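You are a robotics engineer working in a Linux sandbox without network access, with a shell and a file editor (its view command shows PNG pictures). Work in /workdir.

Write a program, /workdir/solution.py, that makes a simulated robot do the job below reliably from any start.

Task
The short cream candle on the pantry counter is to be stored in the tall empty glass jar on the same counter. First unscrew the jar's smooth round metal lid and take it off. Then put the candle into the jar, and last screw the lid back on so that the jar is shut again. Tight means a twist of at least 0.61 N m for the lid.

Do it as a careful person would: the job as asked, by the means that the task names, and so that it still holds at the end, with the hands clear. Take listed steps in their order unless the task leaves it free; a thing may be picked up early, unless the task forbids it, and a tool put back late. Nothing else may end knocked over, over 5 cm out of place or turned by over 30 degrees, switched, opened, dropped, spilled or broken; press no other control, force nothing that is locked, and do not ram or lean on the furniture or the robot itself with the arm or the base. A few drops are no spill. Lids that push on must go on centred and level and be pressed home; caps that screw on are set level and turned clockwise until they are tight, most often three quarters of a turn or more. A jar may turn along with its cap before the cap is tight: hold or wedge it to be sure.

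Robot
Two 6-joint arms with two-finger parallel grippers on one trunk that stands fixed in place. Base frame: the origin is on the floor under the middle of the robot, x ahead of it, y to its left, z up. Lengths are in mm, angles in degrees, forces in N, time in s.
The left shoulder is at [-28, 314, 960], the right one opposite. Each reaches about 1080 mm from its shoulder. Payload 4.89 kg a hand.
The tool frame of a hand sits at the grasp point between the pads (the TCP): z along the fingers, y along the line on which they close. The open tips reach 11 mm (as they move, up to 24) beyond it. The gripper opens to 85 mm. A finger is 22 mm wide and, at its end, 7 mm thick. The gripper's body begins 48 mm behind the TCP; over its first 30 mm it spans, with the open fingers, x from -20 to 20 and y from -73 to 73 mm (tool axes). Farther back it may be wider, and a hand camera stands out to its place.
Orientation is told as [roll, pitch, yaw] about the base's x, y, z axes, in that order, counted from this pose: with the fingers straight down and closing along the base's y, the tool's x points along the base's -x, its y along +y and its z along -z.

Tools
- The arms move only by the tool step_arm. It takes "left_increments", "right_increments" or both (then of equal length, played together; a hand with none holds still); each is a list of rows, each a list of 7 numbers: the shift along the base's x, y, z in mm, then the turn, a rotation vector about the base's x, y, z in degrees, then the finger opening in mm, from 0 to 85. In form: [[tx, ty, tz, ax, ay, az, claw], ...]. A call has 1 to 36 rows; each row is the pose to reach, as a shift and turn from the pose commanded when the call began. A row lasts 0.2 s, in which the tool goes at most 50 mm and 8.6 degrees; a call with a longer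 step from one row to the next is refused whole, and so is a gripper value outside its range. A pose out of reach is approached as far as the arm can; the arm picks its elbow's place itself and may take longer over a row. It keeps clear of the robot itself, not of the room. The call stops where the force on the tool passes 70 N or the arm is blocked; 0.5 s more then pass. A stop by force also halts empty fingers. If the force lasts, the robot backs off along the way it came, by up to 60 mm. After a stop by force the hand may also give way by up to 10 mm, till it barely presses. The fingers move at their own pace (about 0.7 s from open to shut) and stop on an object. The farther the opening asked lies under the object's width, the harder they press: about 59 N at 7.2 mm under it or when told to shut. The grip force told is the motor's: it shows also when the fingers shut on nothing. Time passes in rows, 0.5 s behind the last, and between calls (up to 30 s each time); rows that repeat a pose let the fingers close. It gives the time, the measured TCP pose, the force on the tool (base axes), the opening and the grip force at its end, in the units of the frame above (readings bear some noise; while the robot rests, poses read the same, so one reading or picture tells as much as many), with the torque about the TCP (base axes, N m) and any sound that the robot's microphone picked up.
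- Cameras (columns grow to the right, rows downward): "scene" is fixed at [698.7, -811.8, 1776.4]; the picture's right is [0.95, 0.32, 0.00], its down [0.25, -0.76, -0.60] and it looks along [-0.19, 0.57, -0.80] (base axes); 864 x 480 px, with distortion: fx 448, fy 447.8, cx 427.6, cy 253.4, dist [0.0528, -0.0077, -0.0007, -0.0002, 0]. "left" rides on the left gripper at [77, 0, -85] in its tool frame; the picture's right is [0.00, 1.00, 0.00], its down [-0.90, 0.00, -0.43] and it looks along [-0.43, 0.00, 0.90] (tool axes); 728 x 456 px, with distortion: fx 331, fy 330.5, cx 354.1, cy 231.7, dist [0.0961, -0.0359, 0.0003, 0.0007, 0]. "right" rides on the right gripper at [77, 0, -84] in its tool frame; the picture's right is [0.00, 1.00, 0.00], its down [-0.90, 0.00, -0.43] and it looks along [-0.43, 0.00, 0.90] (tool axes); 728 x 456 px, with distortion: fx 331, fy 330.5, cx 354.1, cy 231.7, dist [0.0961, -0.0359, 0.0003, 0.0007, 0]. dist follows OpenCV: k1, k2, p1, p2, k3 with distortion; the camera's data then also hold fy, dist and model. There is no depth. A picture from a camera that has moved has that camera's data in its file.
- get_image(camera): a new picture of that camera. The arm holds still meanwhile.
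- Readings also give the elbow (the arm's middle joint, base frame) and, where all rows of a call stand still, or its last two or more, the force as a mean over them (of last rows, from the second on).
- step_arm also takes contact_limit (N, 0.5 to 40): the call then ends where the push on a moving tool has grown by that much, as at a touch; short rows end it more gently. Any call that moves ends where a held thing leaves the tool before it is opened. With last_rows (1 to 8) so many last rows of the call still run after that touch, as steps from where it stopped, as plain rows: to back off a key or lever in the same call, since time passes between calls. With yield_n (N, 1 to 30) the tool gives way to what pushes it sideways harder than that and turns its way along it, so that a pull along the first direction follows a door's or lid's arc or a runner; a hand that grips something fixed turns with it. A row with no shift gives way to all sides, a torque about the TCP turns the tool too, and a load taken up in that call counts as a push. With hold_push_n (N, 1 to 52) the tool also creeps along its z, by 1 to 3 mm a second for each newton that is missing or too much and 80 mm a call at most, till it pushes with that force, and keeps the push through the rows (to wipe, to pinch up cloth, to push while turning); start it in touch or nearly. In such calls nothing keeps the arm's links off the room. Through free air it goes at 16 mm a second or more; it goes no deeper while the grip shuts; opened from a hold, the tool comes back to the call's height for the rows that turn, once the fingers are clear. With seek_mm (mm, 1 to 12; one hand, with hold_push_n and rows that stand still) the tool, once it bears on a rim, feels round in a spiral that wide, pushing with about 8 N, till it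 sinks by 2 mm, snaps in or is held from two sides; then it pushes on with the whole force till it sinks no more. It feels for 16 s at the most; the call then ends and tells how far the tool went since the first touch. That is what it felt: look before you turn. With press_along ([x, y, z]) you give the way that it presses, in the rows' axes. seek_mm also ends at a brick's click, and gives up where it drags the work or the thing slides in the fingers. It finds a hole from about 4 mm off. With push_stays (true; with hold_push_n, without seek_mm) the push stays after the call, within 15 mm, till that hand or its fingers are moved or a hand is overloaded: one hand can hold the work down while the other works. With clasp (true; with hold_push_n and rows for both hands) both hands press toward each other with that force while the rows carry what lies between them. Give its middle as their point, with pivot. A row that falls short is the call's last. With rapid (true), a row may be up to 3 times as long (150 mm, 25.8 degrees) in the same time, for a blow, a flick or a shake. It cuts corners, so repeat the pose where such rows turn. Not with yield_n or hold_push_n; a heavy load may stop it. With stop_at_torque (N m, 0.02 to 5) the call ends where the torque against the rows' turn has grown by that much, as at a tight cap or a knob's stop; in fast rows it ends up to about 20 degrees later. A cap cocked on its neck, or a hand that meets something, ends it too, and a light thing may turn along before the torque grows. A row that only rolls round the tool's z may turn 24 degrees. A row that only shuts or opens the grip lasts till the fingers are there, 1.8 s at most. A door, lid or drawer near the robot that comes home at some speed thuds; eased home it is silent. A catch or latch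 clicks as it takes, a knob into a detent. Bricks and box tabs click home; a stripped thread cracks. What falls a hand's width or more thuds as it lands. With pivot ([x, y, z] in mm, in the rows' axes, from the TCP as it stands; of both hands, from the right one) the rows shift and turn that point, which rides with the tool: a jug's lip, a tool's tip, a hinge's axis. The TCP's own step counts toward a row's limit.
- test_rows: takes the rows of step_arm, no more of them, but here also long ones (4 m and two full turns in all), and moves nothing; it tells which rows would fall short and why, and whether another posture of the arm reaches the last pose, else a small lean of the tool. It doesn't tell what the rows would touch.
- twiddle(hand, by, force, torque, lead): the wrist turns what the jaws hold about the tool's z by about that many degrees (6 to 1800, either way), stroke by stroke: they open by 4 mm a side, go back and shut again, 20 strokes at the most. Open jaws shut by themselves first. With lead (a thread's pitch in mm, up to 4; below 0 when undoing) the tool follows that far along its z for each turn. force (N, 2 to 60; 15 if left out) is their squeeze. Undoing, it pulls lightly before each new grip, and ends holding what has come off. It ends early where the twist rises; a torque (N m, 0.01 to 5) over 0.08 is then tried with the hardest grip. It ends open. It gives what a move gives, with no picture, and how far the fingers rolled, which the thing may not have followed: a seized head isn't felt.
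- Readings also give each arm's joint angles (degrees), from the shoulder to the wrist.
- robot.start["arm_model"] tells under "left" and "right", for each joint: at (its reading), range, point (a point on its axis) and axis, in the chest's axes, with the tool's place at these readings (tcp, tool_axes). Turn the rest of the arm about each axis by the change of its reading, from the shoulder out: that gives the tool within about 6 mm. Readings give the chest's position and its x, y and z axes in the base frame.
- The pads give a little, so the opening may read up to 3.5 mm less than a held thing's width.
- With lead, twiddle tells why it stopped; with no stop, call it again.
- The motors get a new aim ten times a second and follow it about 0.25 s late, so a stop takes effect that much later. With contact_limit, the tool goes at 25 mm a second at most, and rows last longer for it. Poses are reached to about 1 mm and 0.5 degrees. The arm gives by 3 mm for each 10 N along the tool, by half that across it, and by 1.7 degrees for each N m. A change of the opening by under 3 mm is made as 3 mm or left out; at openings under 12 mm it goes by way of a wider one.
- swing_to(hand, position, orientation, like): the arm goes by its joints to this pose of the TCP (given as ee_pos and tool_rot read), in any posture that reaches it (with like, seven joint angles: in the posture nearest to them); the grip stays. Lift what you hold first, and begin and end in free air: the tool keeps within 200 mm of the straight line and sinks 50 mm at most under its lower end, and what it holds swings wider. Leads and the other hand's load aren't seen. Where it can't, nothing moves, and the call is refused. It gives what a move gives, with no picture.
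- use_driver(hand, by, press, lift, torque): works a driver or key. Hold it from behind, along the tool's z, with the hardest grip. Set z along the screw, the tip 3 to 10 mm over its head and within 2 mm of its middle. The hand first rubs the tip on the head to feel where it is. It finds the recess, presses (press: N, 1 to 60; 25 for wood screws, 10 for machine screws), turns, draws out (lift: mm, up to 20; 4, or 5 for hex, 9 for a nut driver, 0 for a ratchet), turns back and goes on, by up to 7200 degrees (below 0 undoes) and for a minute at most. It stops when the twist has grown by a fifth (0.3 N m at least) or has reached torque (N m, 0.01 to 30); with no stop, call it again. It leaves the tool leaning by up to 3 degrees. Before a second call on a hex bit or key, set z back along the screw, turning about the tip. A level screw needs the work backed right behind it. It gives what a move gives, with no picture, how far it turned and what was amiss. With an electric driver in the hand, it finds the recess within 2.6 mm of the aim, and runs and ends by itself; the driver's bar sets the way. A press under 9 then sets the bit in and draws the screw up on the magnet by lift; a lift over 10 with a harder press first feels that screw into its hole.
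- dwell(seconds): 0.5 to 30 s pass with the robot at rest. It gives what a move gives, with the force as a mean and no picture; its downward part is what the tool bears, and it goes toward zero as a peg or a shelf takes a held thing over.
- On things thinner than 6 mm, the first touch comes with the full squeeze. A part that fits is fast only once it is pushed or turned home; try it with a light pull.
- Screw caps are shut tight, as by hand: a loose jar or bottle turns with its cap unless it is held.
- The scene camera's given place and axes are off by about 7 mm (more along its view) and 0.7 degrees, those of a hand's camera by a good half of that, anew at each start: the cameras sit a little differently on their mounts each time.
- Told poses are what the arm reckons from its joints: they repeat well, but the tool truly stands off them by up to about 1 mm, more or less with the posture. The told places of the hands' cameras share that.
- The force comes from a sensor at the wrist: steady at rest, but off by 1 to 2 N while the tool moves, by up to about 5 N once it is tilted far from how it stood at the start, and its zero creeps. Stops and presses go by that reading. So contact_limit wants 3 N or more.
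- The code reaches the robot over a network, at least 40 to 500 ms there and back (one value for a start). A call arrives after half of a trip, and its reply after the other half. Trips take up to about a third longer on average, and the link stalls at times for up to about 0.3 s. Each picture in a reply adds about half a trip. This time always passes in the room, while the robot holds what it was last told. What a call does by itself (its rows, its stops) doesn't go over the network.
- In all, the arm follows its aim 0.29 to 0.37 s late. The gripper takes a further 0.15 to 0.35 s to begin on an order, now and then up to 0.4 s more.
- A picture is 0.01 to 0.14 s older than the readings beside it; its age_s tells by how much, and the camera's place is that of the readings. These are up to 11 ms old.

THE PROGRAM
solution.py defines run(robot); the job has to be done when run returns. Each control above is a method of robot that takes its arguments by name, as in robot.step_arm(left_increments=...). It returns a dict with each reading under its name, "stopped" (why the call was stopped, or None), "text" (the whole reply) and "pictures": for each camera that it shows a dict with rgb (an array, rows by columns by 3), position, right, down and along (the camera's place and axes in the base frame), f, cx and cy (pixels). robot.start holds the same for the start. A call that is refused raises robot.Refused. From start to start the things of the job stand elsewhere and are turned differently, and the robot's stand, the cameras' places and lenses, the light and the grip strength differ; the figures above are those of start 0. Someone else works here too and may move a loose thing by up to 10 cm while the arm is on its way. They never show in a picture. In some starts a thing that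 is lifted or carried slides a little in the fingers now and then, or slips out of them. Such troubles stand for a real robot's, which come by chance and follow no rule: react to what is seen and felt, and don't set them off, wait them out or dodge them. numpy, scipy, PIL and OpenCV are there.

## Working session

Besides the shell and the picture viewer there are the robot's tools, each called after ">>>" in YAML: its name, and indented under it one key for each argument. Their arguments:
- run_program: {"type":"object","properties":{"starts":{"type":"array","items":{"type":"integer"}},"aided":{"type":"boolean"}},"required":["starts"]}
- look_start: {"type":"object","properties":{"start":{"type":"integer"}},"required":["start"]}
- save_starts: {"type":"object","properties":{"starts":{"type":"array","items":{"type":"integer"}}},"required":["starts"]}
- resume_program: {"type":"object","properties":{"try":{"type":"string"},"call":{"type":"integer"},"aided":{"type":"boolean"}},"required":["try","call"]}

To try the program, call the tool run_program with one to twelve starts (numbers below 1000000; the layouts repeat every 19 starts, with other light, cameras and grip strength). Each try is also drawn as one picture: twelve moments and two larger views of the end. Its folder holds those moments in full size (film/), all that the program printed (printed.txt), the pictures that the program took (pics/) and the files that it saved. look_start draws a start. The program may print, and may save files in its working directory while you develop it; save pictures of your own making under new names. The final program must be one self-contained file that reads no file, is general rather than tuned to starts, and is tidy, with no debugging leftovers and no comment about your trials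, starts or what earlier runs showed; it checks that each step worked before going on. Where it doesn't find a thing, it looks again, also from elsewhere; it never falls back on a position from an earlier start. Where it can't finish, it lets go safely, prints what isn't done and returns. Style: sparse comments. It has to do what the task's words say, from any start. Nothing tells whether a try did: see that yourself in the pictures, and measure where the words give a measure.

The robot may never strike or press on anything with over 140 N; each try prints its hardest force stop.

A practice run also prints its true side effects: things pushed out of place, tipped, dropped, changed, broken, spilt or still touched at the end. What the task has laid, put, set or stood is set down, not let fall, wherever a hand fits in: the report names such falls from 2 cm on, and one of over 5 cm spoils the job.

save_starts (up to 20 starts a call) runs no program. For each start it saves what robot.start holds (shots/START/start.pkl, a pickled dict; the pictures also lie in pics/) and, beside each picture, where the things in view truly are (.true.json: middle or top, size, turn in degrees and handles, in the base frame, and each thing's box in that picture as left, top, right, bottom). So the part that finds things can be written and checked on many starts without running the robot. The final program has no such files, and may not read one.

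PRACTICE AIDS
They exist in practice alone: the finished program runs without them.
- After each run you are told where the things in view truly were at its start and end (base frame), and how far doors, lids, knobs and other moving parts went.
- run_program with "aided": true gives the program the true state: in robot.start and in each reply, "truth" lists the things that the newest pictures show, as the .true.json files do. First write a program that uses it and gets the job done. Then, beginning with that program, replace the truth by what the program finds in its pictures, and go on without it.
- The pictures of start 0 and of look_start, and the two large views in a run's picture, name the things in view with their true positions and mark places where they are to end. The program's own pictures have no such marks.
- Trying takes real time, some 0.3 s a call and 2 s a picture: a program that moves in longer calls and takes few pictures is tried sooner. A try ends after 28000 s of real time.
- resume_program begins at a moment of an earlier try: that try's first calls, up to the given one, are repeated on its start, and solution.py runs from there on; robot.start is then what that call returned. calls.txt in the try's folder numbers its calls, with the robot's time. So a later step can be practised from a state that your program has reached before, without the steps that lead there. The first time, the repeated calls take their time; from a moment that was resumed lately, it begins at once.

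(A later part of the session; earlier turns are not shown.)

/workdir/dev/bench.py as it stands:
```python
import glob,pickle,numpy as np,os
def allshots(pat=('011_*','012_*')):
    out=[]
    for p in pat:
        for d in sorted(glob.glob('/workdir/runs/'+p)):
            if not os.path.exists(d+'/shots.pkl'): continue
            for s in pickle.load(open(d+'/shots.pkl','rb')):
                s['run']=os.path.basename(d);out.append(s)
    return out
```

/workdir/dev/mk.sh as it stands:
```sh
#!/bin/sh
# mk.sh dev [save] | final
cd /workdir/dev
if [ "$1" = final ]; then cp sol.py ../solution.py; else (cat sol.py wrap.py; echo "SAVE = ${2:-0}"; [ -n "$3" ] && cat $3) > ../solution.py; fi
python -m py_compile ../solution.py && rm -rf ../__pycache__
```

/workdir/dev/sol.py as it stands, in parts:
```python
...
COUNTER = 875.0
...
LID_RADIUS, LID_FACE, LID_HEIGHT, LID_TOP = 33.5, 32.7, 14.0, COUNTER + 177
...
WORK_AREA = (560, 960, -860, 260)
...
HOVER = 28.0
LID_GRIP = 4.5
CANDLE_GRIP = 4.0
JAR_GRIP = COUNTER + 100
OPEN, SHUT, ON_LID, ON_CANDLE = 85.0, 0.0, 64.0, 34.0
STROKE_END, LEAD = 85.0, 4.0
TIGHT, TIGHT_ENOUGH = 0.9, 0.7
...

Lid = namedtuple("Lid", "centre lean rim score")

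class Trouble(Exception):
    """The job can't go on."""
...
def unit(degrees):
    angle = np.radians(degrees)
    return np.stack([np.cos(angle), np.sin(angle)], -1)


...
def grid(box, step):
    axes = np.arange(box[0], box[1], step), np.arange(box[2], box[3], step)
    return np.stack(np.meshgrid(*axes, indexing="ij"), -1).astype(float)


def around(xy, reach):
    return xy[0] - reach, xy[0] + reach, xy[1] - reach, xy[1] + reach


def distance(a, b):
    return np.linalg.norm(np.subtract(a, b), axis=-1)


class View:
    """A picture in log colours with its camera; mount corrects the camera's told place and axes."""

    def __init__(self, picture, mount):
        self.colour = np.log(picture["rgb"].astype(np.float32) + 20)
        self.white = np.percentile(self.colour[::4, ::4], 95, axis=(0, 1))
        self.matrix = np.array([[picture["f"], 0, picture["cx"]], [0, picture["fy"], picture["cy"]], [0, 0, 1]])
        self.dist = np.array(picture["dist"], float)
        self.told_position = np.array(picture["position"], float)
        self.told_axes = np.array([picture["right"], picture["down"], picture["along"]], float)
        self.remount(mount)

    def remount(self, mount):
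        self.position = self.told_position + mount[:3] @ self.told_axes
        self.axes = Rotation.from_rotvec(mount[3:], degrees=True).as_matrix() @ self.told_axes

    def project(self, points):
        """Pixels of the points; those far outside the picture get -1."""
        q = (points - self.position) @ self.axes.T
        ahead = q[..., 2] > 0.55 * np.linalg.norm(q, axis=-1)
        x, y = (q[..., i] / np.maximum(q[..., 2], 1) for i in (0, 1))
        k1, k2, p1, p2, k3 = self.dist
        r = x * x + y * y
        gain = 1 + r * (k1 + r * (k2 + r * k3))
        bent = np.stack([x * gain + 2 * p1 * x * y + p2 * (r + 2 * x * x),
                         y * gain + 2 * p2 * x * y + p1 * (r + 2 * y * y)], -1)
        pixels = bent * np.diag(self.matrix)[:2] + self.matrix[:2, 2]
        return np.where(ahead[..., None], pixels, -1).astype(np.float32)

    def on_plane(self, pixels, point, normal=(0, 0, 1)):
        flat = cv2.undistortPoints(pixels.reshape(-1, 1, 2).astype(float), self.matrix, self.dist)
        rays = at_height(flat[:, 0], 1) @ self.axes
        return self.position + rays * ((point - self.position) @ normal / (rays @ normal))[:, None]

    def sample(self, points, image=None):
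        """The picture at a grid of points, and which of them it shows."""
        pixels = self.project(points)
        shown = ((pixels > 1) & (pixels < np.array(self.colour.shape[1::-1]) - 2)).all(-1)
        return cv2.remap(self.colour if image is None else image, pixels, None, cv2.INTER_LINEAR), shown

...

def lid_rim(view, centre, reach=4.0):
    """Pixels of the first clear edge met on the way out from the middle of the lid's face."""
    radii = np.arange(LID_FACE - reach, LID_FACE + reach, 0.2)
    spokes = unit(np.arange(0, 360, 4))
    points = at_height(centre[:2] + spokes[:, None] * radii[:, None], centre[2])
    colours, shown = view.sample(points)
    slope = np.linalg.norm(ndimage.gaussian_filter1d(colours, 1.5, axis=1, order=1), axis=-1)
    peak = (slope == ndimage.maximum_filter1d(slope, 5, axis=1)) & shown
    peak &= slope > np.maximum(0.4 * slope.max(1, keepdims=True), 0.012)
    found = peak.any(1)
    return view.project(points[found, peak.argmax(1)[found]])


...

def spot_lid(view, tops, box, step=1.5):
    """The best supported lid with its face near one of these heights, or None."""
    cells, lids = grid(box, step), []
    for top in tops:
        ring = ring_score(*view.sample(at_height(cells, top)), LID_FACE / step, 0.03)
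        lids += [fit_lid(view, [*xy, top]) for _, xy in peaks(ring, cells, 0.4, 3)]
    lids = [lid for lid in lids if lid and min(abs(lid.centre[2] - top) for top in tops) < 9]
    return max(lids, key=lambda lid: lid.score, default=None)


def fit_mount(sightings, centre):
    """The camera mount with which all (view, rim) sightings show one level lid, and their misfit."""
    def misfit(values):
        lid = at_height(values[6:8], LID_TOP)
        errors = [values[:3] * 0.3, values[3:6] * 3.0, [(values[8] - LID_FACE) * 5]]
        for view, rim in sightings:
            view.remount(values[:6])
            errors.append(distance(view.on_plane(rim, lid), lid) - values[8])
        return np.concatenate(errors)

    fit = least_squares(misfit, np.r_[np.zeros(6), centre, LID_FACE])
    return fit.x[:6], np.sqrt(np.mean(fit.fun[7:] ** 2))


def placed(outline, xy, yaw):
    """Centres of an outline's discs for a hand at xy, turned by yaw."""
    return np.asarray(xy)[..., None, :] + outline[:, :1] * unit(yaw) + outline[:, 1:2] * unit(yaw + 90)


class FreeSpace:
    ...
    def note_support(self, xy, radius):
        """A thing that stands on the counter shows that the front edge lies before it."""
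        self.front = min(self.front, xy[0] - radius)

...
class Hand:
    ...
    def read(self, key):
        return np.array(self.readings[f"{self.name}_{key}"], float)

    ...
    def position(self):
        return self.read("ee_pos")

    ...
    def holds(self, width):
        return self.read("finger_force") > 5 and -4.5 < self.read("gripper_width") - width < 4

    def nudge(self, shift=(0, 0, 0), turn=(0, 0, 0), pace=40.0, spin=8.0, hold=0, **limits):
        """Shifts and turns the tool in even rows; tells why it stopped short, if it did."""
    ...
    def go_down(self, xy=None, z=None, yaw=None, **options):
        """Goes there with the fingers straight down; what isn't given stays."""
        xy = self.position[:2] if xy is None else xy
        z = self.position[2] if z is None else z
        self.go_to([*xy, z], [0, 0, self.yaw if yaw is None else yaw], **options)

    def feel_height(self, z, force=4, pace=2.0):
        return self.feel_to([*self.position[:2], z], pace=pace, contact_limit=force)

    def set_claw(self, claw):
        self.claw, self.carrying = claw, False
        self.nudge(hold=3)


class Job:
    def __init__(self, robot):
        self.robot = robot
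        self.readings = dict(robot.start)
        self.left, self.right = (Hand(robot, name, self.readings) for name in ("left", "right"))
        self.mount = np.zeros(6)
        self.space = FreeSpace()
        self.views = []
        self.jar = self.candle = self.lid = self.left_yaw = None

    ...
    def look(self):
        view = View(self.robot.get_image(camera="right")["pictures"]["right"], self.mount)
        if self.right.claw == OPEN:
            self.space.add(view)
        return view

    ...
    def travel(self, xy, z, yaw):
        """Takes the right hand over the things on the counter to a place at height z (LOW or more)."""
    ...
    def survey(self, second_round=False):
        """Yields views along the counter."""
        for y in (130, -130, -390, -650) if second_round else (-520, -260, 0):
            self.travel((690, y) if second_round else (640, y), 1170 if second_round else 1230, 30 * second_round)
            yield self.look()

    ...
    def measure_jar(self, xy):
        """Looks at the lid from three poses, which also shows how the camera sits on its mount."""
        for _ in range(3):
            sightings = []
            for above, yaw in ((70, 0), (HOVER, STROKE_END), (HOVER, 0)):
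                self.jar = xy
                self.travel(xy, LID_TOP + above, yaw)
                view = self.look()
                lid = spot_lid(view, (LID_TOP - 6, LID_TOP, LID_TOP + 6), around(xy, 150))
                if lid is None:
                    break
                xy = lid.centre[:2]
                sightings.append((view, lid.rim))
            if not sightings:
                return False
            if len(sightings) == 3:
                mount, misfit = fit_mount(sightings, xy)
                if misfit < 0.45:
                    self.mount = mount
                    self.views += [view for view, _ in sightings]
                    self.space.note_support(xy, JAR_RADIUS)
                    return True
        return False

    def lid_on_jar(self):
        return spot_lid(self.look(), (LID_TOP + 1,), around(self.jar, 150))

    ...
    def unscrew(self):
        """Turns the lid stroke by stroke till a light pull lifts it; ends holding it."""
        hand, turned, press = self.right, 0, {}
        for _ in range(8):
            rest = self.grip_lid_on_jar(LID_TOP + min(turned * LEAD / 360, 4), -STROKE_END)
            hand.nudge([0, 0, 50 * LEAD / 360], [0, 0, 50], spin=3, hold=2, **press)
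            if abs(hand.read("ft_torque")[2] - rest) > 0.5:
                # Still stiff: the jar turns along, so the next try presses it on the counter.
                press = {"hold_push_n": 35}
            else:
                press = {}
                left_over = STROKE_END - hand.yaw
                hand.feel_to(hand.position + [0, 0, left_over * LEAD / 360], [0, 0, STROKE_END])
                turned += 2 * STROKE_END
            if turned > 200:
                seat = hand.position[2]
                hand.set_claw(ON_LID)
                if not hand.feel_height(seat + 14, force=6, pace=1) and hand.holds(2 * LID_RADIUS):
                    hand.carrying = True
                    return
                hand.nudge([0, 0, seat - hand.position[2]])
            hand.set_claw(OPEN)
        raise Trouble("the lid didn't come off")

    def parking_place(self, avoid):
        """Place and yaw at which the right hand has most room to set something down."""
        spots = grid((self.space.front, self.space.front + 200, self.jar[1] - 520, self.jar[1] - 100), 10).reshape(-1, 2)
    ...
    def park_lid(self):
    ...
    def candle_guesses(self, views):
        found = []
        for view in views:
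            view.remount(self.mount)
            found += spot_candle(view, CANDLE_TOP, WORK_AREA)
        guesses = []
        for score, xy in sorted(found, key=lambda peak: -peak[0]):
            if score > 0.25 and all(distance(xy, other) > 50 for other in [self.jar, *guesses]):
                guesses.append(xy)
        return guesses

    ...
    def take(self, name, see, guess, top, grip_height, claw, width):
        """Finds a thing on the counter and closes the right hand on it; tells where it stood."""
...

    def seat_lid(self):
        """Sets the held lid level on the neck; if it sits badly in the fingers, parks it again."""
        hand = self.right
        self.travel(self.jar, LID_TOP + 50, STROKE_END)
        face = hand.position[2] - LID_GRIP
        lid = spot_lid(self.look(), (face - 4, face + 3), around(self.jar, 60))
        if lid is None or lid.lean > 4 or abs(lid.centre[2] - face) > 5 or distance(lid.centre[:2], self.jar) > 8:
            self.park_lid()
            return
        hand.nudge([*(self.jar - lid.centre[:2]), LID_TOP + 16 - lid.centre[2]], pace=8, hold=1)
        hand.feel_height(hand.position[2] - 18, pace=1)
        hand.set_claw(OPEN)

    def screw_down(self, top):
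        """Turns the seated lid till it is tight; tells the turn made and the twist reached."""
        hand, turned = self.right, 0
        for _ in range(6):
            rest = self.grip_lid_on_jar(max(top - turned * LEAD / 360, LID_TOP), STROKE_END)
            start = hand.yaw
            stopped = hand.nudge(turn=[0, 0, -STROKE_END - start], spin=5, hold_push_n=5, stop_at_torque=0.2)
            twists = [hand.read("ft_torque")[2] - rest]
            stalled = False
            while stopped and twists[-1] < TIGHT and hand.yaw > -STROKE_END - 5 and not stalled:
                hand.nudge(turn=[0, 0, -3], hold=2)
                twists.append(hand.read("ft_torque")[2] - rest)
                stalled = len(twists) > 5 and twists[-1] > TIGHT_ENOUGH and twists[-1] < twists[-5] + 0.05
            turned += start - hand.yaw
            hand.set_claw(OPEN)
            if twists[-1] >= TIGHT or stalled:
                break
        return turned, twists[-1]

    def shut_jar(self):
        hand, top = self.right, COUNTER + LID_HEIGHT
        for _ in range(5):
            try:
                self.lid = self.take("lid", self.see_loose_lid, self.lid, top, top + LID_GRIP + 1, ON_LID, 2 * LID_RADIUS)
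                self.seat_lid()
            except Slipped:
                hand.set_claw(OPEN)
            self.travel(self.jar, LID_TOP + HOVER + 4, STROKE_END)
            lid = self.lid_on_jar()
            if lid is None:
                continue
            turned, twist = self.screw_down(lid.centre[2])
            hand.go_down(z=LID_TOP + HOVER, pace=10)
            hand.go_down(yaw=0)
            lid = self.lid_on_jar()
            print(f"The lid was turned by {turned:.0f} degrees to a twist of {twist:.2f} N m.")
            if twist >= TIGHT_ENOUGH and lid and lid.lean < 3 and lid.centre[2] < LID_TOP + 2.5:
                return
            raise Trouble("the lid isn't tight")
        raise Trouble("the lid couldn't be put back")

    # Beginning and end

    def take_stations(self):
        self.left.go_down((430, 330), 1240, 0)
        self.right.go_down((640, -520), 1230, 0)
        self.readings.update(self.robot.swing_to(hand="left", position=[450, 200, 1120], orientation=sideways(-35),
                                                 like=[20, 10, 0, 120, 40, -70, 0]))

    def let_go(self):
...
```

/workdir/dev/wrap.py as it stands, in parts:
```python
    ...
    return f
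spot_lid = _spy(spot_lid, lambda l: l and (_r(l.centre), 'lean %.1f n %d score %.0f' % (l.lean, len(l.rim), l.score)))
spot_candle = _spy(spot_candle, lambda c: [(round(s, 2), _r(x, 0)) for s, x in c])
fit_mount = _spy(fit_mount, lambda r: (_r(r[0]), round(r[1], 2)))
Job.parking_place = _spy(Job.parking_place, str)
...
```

```bash
cd /workdir/dev; cp sol.py sol_v1.py; python - <<'E'
s=open('sol.py').read()
def rep(a,b,n=1):
    global s
    assert s.count(a)>=1,a
    s=s.replace(a,b) if n==0 else s.replace(a,b,n)
def between(a,b,new):
    global s
    i=s.index(a);j=s.index(b,i);s=s[:i]+new+s[j:]
rep('''with its camera; mount corrects the camera's told place and axes."""''','''with its camera; mount shifts the told place along the camera's axes."""''')
between("        self.told_position =","    def project",'''        self.axes = np.array([picture["right"], picture["down"], picture["along"]], float)
        self.position = picture["position"] + mount @ self.axes

''')
rep("def on_plane(self, pixels, point, normal=(0, 0, 1)):","def on_plane(self, pixels, point, normal):")
between("def lid_rim","def spot_lid",'''def face_axes(pose):
    return Rotation.from_rotvec([*pose[3:], 0], degrees=True).as_matrix().T


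def lid_rim(view, pose, reach):
    """Pixels of the first clear edge met on the way out from the middle of the lid's face."""
    radii = np.arange(LID_FACE - reach, LID_FACE + reach, 0.2)
    spokes = unit(np.arange(0, 360, 4)) @ face_axes(pose)[:2]
    points = pose[:3] + spokes[:, None] * radii[:, None]
    colours, shown = view.sample(points)
    slope = np.linalg.norm(ndimage.gaussian_filter1d(colours, 1.5, axis=1, order=1), axis=-1)
    peak = (slope == ndimage.maximum_filter1d(slope, 5, axis=1)) & shown
    peak &= slope > np.maximum(0.4 * slope.max(1, keepdims=True), 0.012)
    found = peak.any(1)
    return view.project(points[found, peak.argmax(1)[found]])


def fit_lid(view, guess):
    """The lid whose face lies near the guess, or None if no smooth disc of its size is there."""
    def misfit(pose):
        return distance(view.on_plane(rim, pose[:3], face_axes(pose)[2]), pose[:3]) - LID_FACE

    pose = np.array([*guess, 0, 0], float)
    for reach in (6.0, 4.0, 3.0):
        rim = lid_rim(view, pose, reach)
        if len(rim) < 40:
            return None
        pose = least_squares(misfit, pose, loss="cauchy", f_scale=0.3, max_nfev=25).x
    support = np.sum(abs(misfit(pose)) < 0.6)
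    face = view.sample(pose[:3] + grid((-19, 20, -19, 20), 1) @ face_axes(pose)[:2])[0].mean(-1)
    rough = (cv2.GaussianBlur(face, (0, 0), 1) - cv2.GaussianBlur(face, (0, 0), 3))[4:-4, 4:-4].std()
    if support < 50 or rough > 0.024:
        return None
    return Lid(pose[:3], np.hypot(*pose[3:]), pose[3:], support - 1000 * rough)


''')
rep('"centre lean rim score"','"centre lean lean_axis score"')
between("def fit_mount","def placed",'''def fit_mount(sightings):
    """The camera shift with which all (view, lid) sightings show the same shut jar, and their misfit."""
    terms = np.vstack([np.c_[view.axes.T, -np.eye(3)[:, :2]] for view, _ in sightings])
    wanted = np.concatenate([[0, 0, LID_TOP] - lid.centre for _, lid in sightings])
    solution = np.linalg.lstsq(terms, wanted, rcond=None)[0]
    return solution[:3], abs(terms @ solution - wanted).max()


''')
rep("self.mount = np.zeros(6)","self.mount = np.zeros(3)")
rep("            view.remount(self.mount)\n","")
rep("""            for above, yaw in ((70, 0), (HOVER, STROKE_END), (HOVER, 0)):
                self.jar = xy
                self.travel(xy, LID_TOP + above, yaw)""","""            for yaw in (0, STROKE_END, 0):
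                self.jar = xy
                self.travel(xy, LID_TOP + HOVER, yaw)""")
rep("sightings.append((view, lid.rim))","sightings.append((view, lid))")
rep("""                mount, misfit = fit_mount(sightings, xy)
                if misfit < 0.45:
                    self.mount = mount
""","""                shift, misfit = fit_mount(sightings)
                if misfit < 1.2:
                    self.mount = self.mount + shift
""")
rep('''    def set_claw(self, claw):
        self.claw, self.carrying = claw, False
        self.nudge(hold=3)
''','''    def settle(self, xy):
        """Works off the small error that a move leaves."""
        for _ in range(3):
            if distance(xy, self.position[:2]) > 0.35:
                self.nudge([*(xy - self.position[:2]), 0], hold=1)

    def set_claw(self, claw):
        self.carrying &= claw in (SHUT, ON_LID)
        self.claw = claw
        self.nudge(hold=3)
''')
rep('''                hand.nudge([0, 0, seat - hand.position[2]])
            hand.set_claw(OPEN)
''','''                hand.nudge([0, 0, seat - hand.position[2]])
            hand.set_claw(OPEN)
            lid = self.lid_on_jar()
            if lid is not None:
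                self.jar = lid.centre[:2]
''')
between("    def seat_lid","    def screw_down",'''    def held_lid(self):
        face = self.right.position[2] - LID_GRIP
        return spot_lid(self.look(), (face - 4, face + 3), around(self.right.position, 60))

    def seat_lid(self):
        """Sets the held lid level on the neck; where it won't sit, parks it for a new grip."""
        hand = self.right
        self.travel(self.jar, LID_TOP + 40, STROKE_END)
        hand.set_claw(SHUT)
        for _ in range(3):
            lid = self.held_lid()
            if lid is None or lid.lean > 3.5 or distance(lid.centre, hand.position - [0, 0, LID_GRIP]) > 5:
                break
            in_hand = lid.centre - hand.position
            seated = [*self.jar, LID_TOP + LID_RISE] - in_hand
            hand.go_down(seated[:2], seated[2] + 13, STROKE_END, pace=8)
            hand.settle(seated[:2])
            hand.feel_height(seated[2] - 5, force=3, pace=1)
            if hand.position[2] > seated[2] + 3.5:
                hand.nudge(hold=1, hold_push_n=6, seek_mm=4)
            if sits_on_neck(self.held_lid()):
                hand.set_claw(OPEN)
                return
            hand.feel_height(LID_TOP + 40, force=10)
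        hand.set_claw(ON_LID)
        self.park_lid()

    def lift_off_askew_lid(self, lid):
        """Grips a lid that lies askew on the neck across its level diameter, and parks it."""
        hand = self.right
        yaw = np.degrees(np.arctan2(lid.lean_axis[1], lid.lean_axis[0])) % 180 - 90
        hand.go_down(lid.centre[:2], lid.centre[2] + 40, np.clip(yaw, -STROKE_END, STROKE_END))
        if not hand.feel_height(lid.centre[2] + LID_GRIP, force=3):
            hand.set_claw(ON_LID)
            hand.carrying = hand.holds(2 * LID_RADIUS)
        if not hand.carrying:
            raise Trouble("the lid lies askew on the jar")
        self.park_lid()

''')
between("    def shut_jar","    # Beginning and end",'''    def check_neck(self):
        """The lid, if it lies on the jar's neck."""
        for yaw in (STROKE_END, 0):
            self.travel(self.jar, LID_TOP + HOVER + 8, yaw)
            lid = spot_lid(self.look(), (LID_TOP + 2, LID_TOP + 10), around(self.jar, 60))
            if lid is not None:
                return lid
        return None

    def shut_jar(self):
        hand, top, lid = self.right, COUNTER + LID_HEIGHT, None
        for _ in range(7):
            try:
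                if lid is None:
                    self.lid = self.take("lid", self.see_loose_lid, self.lid, top, top + LID_GRIP + 1, ON_LID, 2 * LID_RADIUS)
                    self.seat_lid()
                else:
                    self.lift_off_askew_lid(lid)
            except Slipped:
                hand.set_claw(OPEN)
            lid = self.check_neck()
            if sits_on_neck(lid):
                break
        else:
            raise Trouble("the lid couldn't be set on the jar")
        self.jar = lid.centre[:2]
        turned, twist = self.screw_down(lid.centre[2])
        print(f"The lid was turned by {turned:.0f} degrees to a twist of {twist:.2f} N m.")
        hand.go_down(z=LID_TOP + HOVER, pace=10)
        hand.go_down(yaw=0)
        lid = self.lid_on_jar()
        if twist < TIGHT_ENOUGH or not sits_on_neck(lid) or lid.centre[2] > LID_TOP + 2.5:
            raise Trouble("the lid isn't tight")

''')
rep("def fit_mount(",'''def sits_on_neck(lid):
    return lid is not None and lid.lean < 3.5 and lid.centre[2] < LID_TOP + LID_RISE + 3


def fit_mount(''')
rep("LID_GRIP = 4.5\n","LID_GRIP, LID_RISE = 4.5, 4.0\n")
open('sol.py','w').write(s)
w=open('wrap.py').read()
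w=w.replace("'lean %.1f n %d score %.0f' % (l.lean, len(l.rim), l.score)","'lean %.1f score %.0f' % (l.lean, l.score)").replace("round(r[1], 2)","'%.2f' % r[1]")
open('wrap.py','w').write(w)
E
cat > t7.py <<'E'
from bench import *
from sol import *
import time,collections
S=[s for s in allshots() if s['cam']=='right' and s['tag']!='start']
runs=collections.defaultdict(dict)
for s in S: runs[s['run']][s['tag']]=s
FA=[]
for r,D in runs.items():
    sight=[];out=[]
    T=np.array(D['j1']['truth']['lid']['centre'][:2])
    for tag in('s0','s1','s2','j0','j1','j2','j3'):
        v=View(D[tag]['pic'],np.zeros(3))
        f=spot_lid(v,(LID_TOP-6,LID_TOP+6),WORK_AREA if tag[0]=='s' else around(T,130))
        out.append(('%.0f'%f.score+('!' if distance(f.centre[:2],T)>14 else '')) if f else '-')
        if f and tag in('j1','j2'): sight.append((v,f))
    m,e=fit_mount(sight)
    f=fit_lid(View(D['j2']['pic'],m),[*T,LID_TOP])
    print(r[-2:],*out,'| e %.2f'%e,(f.centre-[*T,LID_TOP]).round(1),round(f.lean,1))
s=allshots(('014_start43',))[20];print(spot_lid(View(s['pic'],np.array([-.8,-2.5,-8.5])),(1054,1062),around((673,-76),60)),s['truth']['lid'])
E
time python t7.py
cat > x2.py <<'E'

def _run(robot):
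    job = Job(robot); job.left.claw = 0; job.mount = np.array([-.8, -2.5, -8.5]); job.jar = np.array([673., -76]); job.left_yaw = -35
    job.space.note_support(job.jar, 41)
    for v in job.survey(): pass
    lid = job.check_neck()
    job.lift_off_askew_lid(lid)
    job.shut_jar()
    job.let_go()
E
./mk.sh dev 1 x2.py
```

```text
20 - 68 68 78 77 82 74 | e 0.17 [-0.8  0.6 -0.1] 0.6
26 68 77 64 75 79 82 74 | e 0.23 [ 0.1  0.2 -0.2] 0.3
27 - 83 80 80 86 86 69 | e 0.34 [ 0.5  0.3 -0.4] 0.9
30 76 76 - 50 81 83 81 | e 0.04 [-0.1 -0.4 -0.1] 1.1
32 - - 84 75 78 84 71 | e 0.34 [ 0.3 -0.1  0.3] 0.8
34 - 85 60 82 85 85 74 | e 0.01 [ 0.   0.4 -0. ] 0.6
21 - 79 55 80 81 83 79 | e 0.14 [ 0.3  0.2 -0.1] 1.2
22 44 83 76 76 85 85 69 | e 0.16 [-0.2  0.3 -0.1] 1.1
23 - 49 76 63 77 79 75 | e 0.07 [ 0.7 -0.7  0.1] 0.6
24 - 81 82 86 85 83 72 | e 0.04 [0.4 0.7 0.1] 1.0
25 - - 82 67 71 84 60 | e 0.51 [ 1.  -0.2  0.5] 1.2
28 - 78 81 77 75 84 66 | e 0.32 [-0.9  0.4  0.3] 1.2
29 - 82 83 78 83 84 72 | e 0.28 [ 0.4 -0.2  0.3] 1.1
31 - 65 64 63 68 73 66 | e 0.28 [0.3 0.3 0.3] 0.5
33 - 86 78 81 85 84 66 | e 0.14 [ 0.8 -0.1  0.2] 0.4
35 - 79 84 81 76 81 73 | e 0.17 [ 0.9 -0.9  0.2] 1.0
36 75 78 - 72 80 82 53 | e 0.14 [ 0.2 -0.2  0.1] 0.6
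37 - - 79 65 73 80 69 | e 0.21 [ 0.7 -0.1  0.2] 0.3
Lid(centre=array([ 665.36782847,  -79.61562072, 1059.54203696]), lean=np.float64(14.736587094927673), lean_axis=array([ 1.18532313e-02, -1.47365823e+01]), score=np.float64(77.78857278823853)) {'name': 'lid', 'centre': [666.0, -77.0, 1052.0], 'size': [67.0, 67.0, 14.0], 'yaw': 72.0, 'tilt': 16, 'foot_top_z': [1032.0, 1071.0]}
real	0m22.202s
user	0m20.198s
sys	0m1.268s
```

>>> resume_program:
  try: "014_start43"
  call: 102
  aided: true

```text
start 43: the program ran to its end; ended at 338 s after 81 calls; force stops 0; side effects: none; picture: runs/017_start43/film.png
truly, at the start (base frame, mm): empty jar middle [673.0, -76.0, 962.0], turned 98.0 degrees; candle middle [654.0, -388.0, 901.0], turned 98.0 degrees; lid middle [673.0, -76.0, 1045.0], turned 98.0 degrees
truly, at the end (base frame, mm): empty jar middle [674.0, -76.0, 962.0], turned 99.0 degrees; candle middle [677.0, -75.0, 905.0], turned 101.0 degrees; lid middle [674.0, -76.0, 1046.0], turned -100.0 degrees; baking cupboard latch middle [595.0, -18.0, 733.0], turned to -0.0 degrees (shut 0.0, open 90.0); slotted wooden block middle [837.0, -90.0, 975.0], turned -94.0 degrees; bread roll middle [760.0, -545.0, 902.0]; roll pan middle [760.0, -600.0, 885.0], turned -90.0 degrees; bread roll middle [760.0, -655.0, 902.0]
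truly, parts that move: microwave start button slides from 0 (shut) to 3 (open) mm: -0 at the start, -0 to -0 on the way, -0 at the end; microwave timer dial turns from 0 (shut) to 180 (open) degrees: 0 at the start, 0 to 0 on the way, 0 at the end; microwave stop button slides from 0 (shut) to 3 (open) mm: -0 at the start, -0 to -0 on the way, -0 at the end; baking cupboard latch turns from 0 (shut) to 90 (open) degrees: -0 at the start, -0 to -0 on the way, -0 at the end; microwave door turns from 0 (shut) to 95 (open) degrees: 0 at the start, 0 to 0 on the way, 0 at the end
The lid was turned by 264 degrees to a twist of 1.00 N m.
```

```bash
cd /workdir/dev && cat mk.sh && wc sol.py && sed -n 1,330p sol.py
```

```text
#!/bin/sh
# mk.sh dev [save] | final
cd /workdir/dev
if [ "$1" = final ]; then cp sol.py ../solution.py; else (cat sol.py wrap.py; echo "SAVE = ${2:-0}"; [ -n "$3" ] && cat $3) > ../solution.py; fi
python -m py_compile ../solution.py && rm -rf ../__pycache__
  788  3890 34238 sol.py
"""Stores the candle in the glass jar: lid off, candle in, lid on and tight.

The left hand holds the jar from the side; the right hand looks and does the rest.
"""
from collections import namedtuple

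import cv2
import numpy as np
from scipy import ndimage
from scipy.optimize import least_squares
from scipy.spatial.transform import Rotation

COUNTER = 875.0
JAR_RADIUS, JAR_TOP = 41.0, COUNTER + 174
LID_RADIUS, LID_FACE, LID_HEIGHT, LID_TOP = 33.5, 32.7, 14.0, COUNTER + 177
CANDLE_RADIUS, CANDLE_TOP = 19.0, COUNTER + 52
WORK_AREA = (560, 960, -860, 260)

# Under the shelf, beyond x = LANE, the right hand stays at LOW; HIGH carries things over the jar.
LANE, LOW, HIGH = 745.0, 1085.0, 1140.0
HOVER = 28.0
LID_GRIP, LID_RISE = 4.5, 4.0
CANDLE_GRIP = 4.0
JAR_GRIP = COUNTER + 100
OPEN, SHUT, ON_LID, ON_CANDLE = 85.0, 0.0, 64.0, 34.0
STROKE_END, LEAD = 85.0, 4.0
TIGHT, TIGHT_ENOUGH = 0.9, 0.7

# Outlines of the hands from above as discs: ahead, to the left, radius.
RIGHT_OUTLINE = np.array([[0, 0, 45], [0, 53, 20], [0, -53, 20], [-72, 0, 27], [35, 0, 30]])
LEFT_OUTLINE = np.array([[0, 46, 12], [0, -46, 12], [-35, 53, 20], [-35, -53, 20], [-65, 53, 20], [-65, -53, 20],
                         [-100, 0, 50], [-160, 0, 50], [-220, 0, 50]])

Lid = namedtuple("Lid", "centre lean lean_axis score")


class Trouble(Exception):
    """The job can't go on."""


class Slipped(Exception):
    """The right hand has lost what it carried."""


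def unit(degrees):
    angle = np.radians(degrees)
    return np.stack([np.cos(angle), np.sin(angle)], -1)


def at_height(xy, z):
    xy = np.asarray(xy, float)
    return np.concatenate([xy, np.full(xy.shape[:-1] + (1,), z)], -1)


def grid(box, step):
    axes = np.arange(box[0], box[1], step), np.arange(box[2], box[3], step)
    return np.stack(np.meshgrid(*axes, indexing="ij"), -1).astype(float)


def around(xy, reach):
    return xy[0] - reach, xy[0] + reach, xy[1] - reach, xy[1] + reach


def distance(a, b):
    return np.linalg.norm(np.subtract(a, b), axis=-1)


class View:
    """A picture in log colours with its camera; mount shifts the told place along the camera's axes."""

    def __init__(self, picture, mount):
        self.colour = np.log(picture["rgb"].astype(np.float32) + 20)
        self.white = np.percentile(self.colour[::4, ::4], 95, axis=(0, 1))
        self.matrix = np.array([[picture["f"], 0, picture["cx"]], [0, picture["fy"], picture["cy"]], [0, 0, 1]])
        self.dist = np.array(picture["dist"], float)
        self.axes = np.array([picture["right"], picture["down"], picture["along"]], float)
        self.position = picture["position"] + mount @ self.axes

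    def project(self, points):
        """Pixels of the points; those far outside the picture get -1."""
        q = (points - self.position) @ self.axes.T
        ahead = q[..., 2] > 0.55 * np.linalg.norm(q, axis=-1)
        x, y = (q[..., i] / np.maximum(q[..., 2], 1) for i in (0, 1))
        k1, k2, p1, p2, k3 = self.dist
        r = x * x + y * y
        gain = 1 + r * (k1 + r * (k2 + r * k3))
        bent = np.stack([x * gain + 2 * p1 * x * y + p2 * (r + 2 * x * x),
                         y * gain + 2 * p2 * x * y + p1 * (r + 2 * y * y)], -1)
        pixels = bent * np.diag(self.matrix)[:2] + self.matrix[:2, 2]
        return np.where(ahead[..., None], pixels, -1).astype(np.float32)

    def on_plane(self, pixels, point, normal):
        flat = cv2.undistortPoints(pixels.reshape(-1, 1, 2).astype(float), self.matrix, self.dist)
        rays = at_height(flat[:, 0], 1) @ self.axes
        return self.position + rays * ((point - self.position) @ normal / (rays @ normal))[:, None]

    def sample(self, points, image=None):
        """The picture at a grid of points, and which of them it shows."""
        pixels = self.project(points)
        shown = ((pixels > 1) & (pixels < np.array(self.colour.shape[1::-1]) - 2)).all(-1)
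        return cv2.remap(self.colour if image is None else image, pixels, None, cv2.INTER_LINEAR), shown

    def bare_counter(self):
        """Mask of the pale, colourless pixels clear of the open fingers."""
        relative = cv2.medianBlur(self.colour, 5) - self.white
        mask = (relative.mean(-1) > -1.0) & (np.ptp(relative, axis=-1) < 0.16)
        mask = cv2.morphologyEx(mask.astype(np.uint8), cv2.MORPH_CLOSE, np.ones((5, 5)))
        rows, columns = np.indices(mask.shape)
        mask[(rows > self.matrix[1, 2] + 50) & (abs(columns - self.matrix[0, 2]) > 100)] = 0
        return cv2.morphologyEx(mask, cv2.MORPH_OPEN, np.ones((7, 7)))


def band(inner, outer):
    n = int(outer) + 1
    radius = np.hypot(*np.mgrid[-n:n + 1, -n:n + 1])
    kernel = ((radius >= inner) & (radius <= outer)).astype(np.float32)
    return kernel / kernel.sum()


def ring_score(plan, shown, radius, faint):
    """How fully edges of either sign run along a circle about each cell."""
    du, dv = np.gradient(cv2.GaussianBlur(plan, (0, 0), 0.9), axis=(0, 1))
    weight = shown / ((du * du + dv * dv).sum(-1) + faint ** 2)
    n = int(radius) + 3
    u, v = np.mgrid[-n:n + 1, -n:n + 1]
    ring = np.exp(-(np.hypot(u, v) - radius) ** 2)
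    ring /= ring.sum()
    twice = 2 * np.arctan2(v, u)
    return (cv2.filter2D((du * du - dv * dv).sum(-1) * weight, -1, ring * np.cos(twice))
            + cv2.filter2D((2 * du * dv).sum(-1) * weight, -1, ring * np.sin(twice)))


def peaks(score, cells, least, count):
    tops = np.argwhere((score == ndimage.maximum_filter(score, 9)) & (score > least))
    return sorted(((float(score[i, j]), cells[i, j]) for i, j in tops), key=lambda peak: -peak[0])[:count]


def spot_candle(view, top, box):
    """Scores and places of the likeliest pale, smooth discs with a dark wick at this height."""
    cells = grid(box, 1)
    plan, shown = view.sample(at_height(cells, top))
    ring = ring_score(plan, shown, CANDLE_RADIUS, 0.01)
    relative = (plan - view.white).astype(np.float32)
    grey, wax = relative.mean(-1), band(8, 15)
    level = cv2.filter2D(grey, -1, wax)
    spread = np.sqrt(np.maximum(cv2.filter2D(grey * grey, -1, wax) - level ** 2, 0))
    wick = level - cv2.erode(cv2.GaussianBlur(grey, (0, 0), 0.7), np.uint8(band(0, 4) > 0))
    pale = (level > -0.7) & (cv2.filter2D(np.ptp(relative, axis=-1), -1, wax) < 0.25)
    whole = cv2.filter2D(shown * 1.0, -1, wax) > 0.99
    return peaks(ring * np.clip((wick - 2 * spread) / (4 * spread + 0.08), 0, 1) * pale * whole, cells, 0.15, 3)


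def face_axes(pose):
    return Rotation.from_rotvec([*pose[3:], 0], degrees=True).as_matrix().T


def lid_rim(view, pose, reach):
    """Pixels of the first clear edge met on the way out from the middle of the lid's face."""
    radii = np.arange(LID_FACE - reach, LID_FACE + reach, 0.2)
    spokes = unit(np.arange(0, 360, 4)) @ face_axes(pose)[:2]
    points = pose[:3] + spokes[:, None] * radii[:, None]
    colours, shown = view.sample(points)
    slope = np.linalg.norm(ndimage.gaussian_filter1d(colours, 1.5, axis=1, order=1), axis=-1)
    peak = (slope == ndimage.maximum_filter1d(slope, 5, axis=1)) & shown
    peak &= slope > np.maximum(0.4 * slope.max(1, keepdims=True), 0.012)
    found = peak.any(1)
    return view.project(points[found, peak.argmax(1)[found]])


def fit_lid(view, guess):
    """The lid whose face lies near the guess, or None if no smooth disc of its size is there."""
    def misfit(pose):
        return distance(view.on_plane(rim, pose[:3], face_axes(pose)[2]), pose[:3]) - LID_FACE

    pose = np.array([*guess, 0, 0], float)
    for reach in (6.0, 4.0, 3.0):
        rim = lid_rim(view, pose, reach)
        if len(rim) < 40:
            return None
        pose = least_squares(misfit, pose, loss="cauchy", f_scale=0.3, max_nfev=25).x
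    support = np.sum(abs(misfit(pose)) < 0.6)
    face = view.sample(pose[:3] + grid((-19, 20, -19, 20), 1) @ face_axes(pose)[:2])[0].mean(-1)
    rough = (cv2.GaussianBlur(face, (0, 0), 1) - cv2.GaussianBlur(face, (0, 0), 3))[4:-4, 4:-4].std()
    if support < 50 or rough > 0.024:
        return None
    return Lid(pose[:3], np.hypot(*pose[3:]), pose[3:], support - 1000 * rough)


def spot_lid(view, tops, box, step=1.5):
    """The best supported lid with its face near one of these heights, or None."""
    cells, lids = grid(box, step), []
    for top in tops:
        ring = ring_score(*view.sample(at_height(cells, top)), LID_FACE / step, 0.03)
        lids += [fit_lid(view, [*xy, top]) for _, xy in peaks(ring, cells, 0.4, 3)]
    lids = [lid for lid in lids if lid and min(abs(lid.centre[2] - top) for top in tops) < 9]
    return max(lids, key=lambda lid: lid.score, default=None)


def sits_on_neck(lid):
    return lid is not None and lid.lean < 3.5 and lid.centre[2] < LID_TOP + LID_RISE + 3


def fit_mount(sightings):
    """The camera shift with which all (view, lid) sightings show the same shut jar, and their misfit."""
    terms = np.vstack([np.c_[view.axes.T, -np.eye(3)[:, :2]] for view, _ in sightings])
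    wanted = np.concatenate([[0, 0, LID_TOP] - lid.centre for _, lid in sightings])
    solution = np.linalg.lstsq(terms, wanted, rcond=None)[0]
    return solution[:3], abs(terms @ solution - wanted).max()


def placed(outline, xy, yaw):
    """Centres of an outline's discs for a hand at xy, turned by yaw."""
    return np.asarray(xy)[..., None, :] + outline[:, :1] * unit(yaw) + outline[:, 1:2] * unit(yaw + 90)


class FreeSpace:
    """Where the pictures show bare counter, and where the sight lines to it pass at hand height."""
    STEP = 5

    def __init__(self):
        self.cells = grid(WORK_AREA, self.STEP)
        self.bare = np.zeros(self.cells.shape[:2], bool)
        self.open = self.bare.copy()
        self.front = WORK_AREA[1]

    def add(self, view):
        mask = view.bare_counter()
        for z, layer in ((COUNTER, self.bare), (COUNTER + 85, self.open)):
            value, shown = view.sample(at_height(self.cells, z), mask)
            layer |= (value > 0) & shown

    def note_support(self, xy, radius):
        """A thing that stands on the counter shows that the front edge lies before it."""
        self.front = min(self.front, xy[0] - radius)

    def _gaps(self, free, points):
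        gaps = (ndimage.distance_transform_edt(free) - 0.5) * self.STEP
        index = (points - self.cells[0, 0]) / self.STEP
        return ndimage.map_coordinates(gaps, np.moveaxis(index, -1, 0), order=1, mode="nearest")

    def gap_on_counter(self, points):
        return self._gaps(self.bare & (self.cells[..., 0] > self.front), points)

    def gap_for_hand(self, outline, xy, yaw, discs=()):
        """Least room between the hand and tall things: those seen, and the given (centre, radius) discs."""
        points = placed(outline, xy, yaw)
        gaps = self._gaps(self.bare | self.open | (self.cells[..., 0] < self.front), points) - 10
        for centre, radius in discs:
            gaps = np.minimum(gaps, distance(points, centre) - radius)
        return (gaps - outline[:, 2]).min(-1)


class Hand:
    def __init__(self, robot, name, readings):
        self.robot, self.name, self.readings = robot, name, readings
        self.claw = OPEN
        self.carrying = False

    def read(self, key):
        return np.array(self.readings[f"{self.name}_{key}"], float)

    @property
    def position(self):
        return self.read("ee_pos")

    @property
    def turn(self):
        return Rotation.from_euler("xyz", self.read("tool_rot"), degrees=True)

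    @property
    def yaw(self):
        return self.read("tool_rot")[2]

    def holds(self, width):
        return self.read("finger_force") > 5 and -4.5 < self.read("gripper_width") - width < 4

    def nudge(self, shift=(0, 0, 0), turn=(0, 0, 0), pace=40.0, spin=8.0, hold=0, **limits):
        """Shifts and turns the tool in even rows; tells why it stopped short, if it did."""
        change = np.r_[shift, turn].astype(float)
        count = int(np.ceil(max(np.linalg.norm(shift) / pace, np.linalg.norm(turn) / spin, 1)))
        shares = np.minimum(np.arange(1, count + hold + 1) / count, 1)
        for first in range(0, len(shares), 36):
            done = shares[first - 1] if first else 0
            rows = [[*(change * (share - done)).tolist(), self.claw] for share in shares[first:first + 36]]
            self.readings.update(self.robot.step_arm(**{f"{self.name}_increments": rows}, **limits))
            if self.carrying and self.read("finger_force") < 5:
                self.carrying = False
                raise Slipped()
            if self.readings["stopped"]:
                return self.readings["stopped"]
        return None

    def feel_to(self, position, angles=None, **options):
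        turn = (0, 0, 0)
        if angles is not None:
            turn = (Rotation.from_euler("xyz", angles, degrees=True) * self.turn.inv()).as_rotvec(degrees=True)
        return self.nudge(np.subtract(position, self.position), turn, **options)

    def go_to(self, position, angles=None, **options):
        stopped = self.feel_to(position, angles, hold=1, **options)
        if stopped or distance(self.position, position) > 6:
            raise Trouble(f"the {self.name} hand didn't get to {np.round(position)}: {stopped or 'out of reach'}")

    def go_down(self, xy=None, z=None, yaw=None, **options):
        """Goes there with the fingers straight down; what isn't given stays."""
        xy = self.position[:2] if xy is None else xy
        z = self.position[2] if z is None else z
        self.go_to([*xy, z], [0, 0, self.yaw if yaw is None else yaw], **options)

    def feel_height(self, z, force=4, pace=2.0):
        return self.feel_to([*self.position[:2], z], pace=pace, contact_limit=force)

    def settle(self, xy):
        """Works off the small error that a move leaves."""
        for _ in range(3):
            if distance(xy, self.position[:2]) > 0.35:
                self.nudge([*(xy - self.position[:2]), 0], hold=1)

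    def set_claw(self, claw):
        self.carrying &= claw in (SHUT, ON_LID)
        self.claw = claw
        self.nudge(hold=3)


class Job:
    def __init__(self, robot):
        self.robot = robot
        self.readings = dict(robot.start)
        self.left, self.right = (Hand(robot, name, self.readings) for name in ("left", "right"))
        self.mount = np.zeros(3)
```

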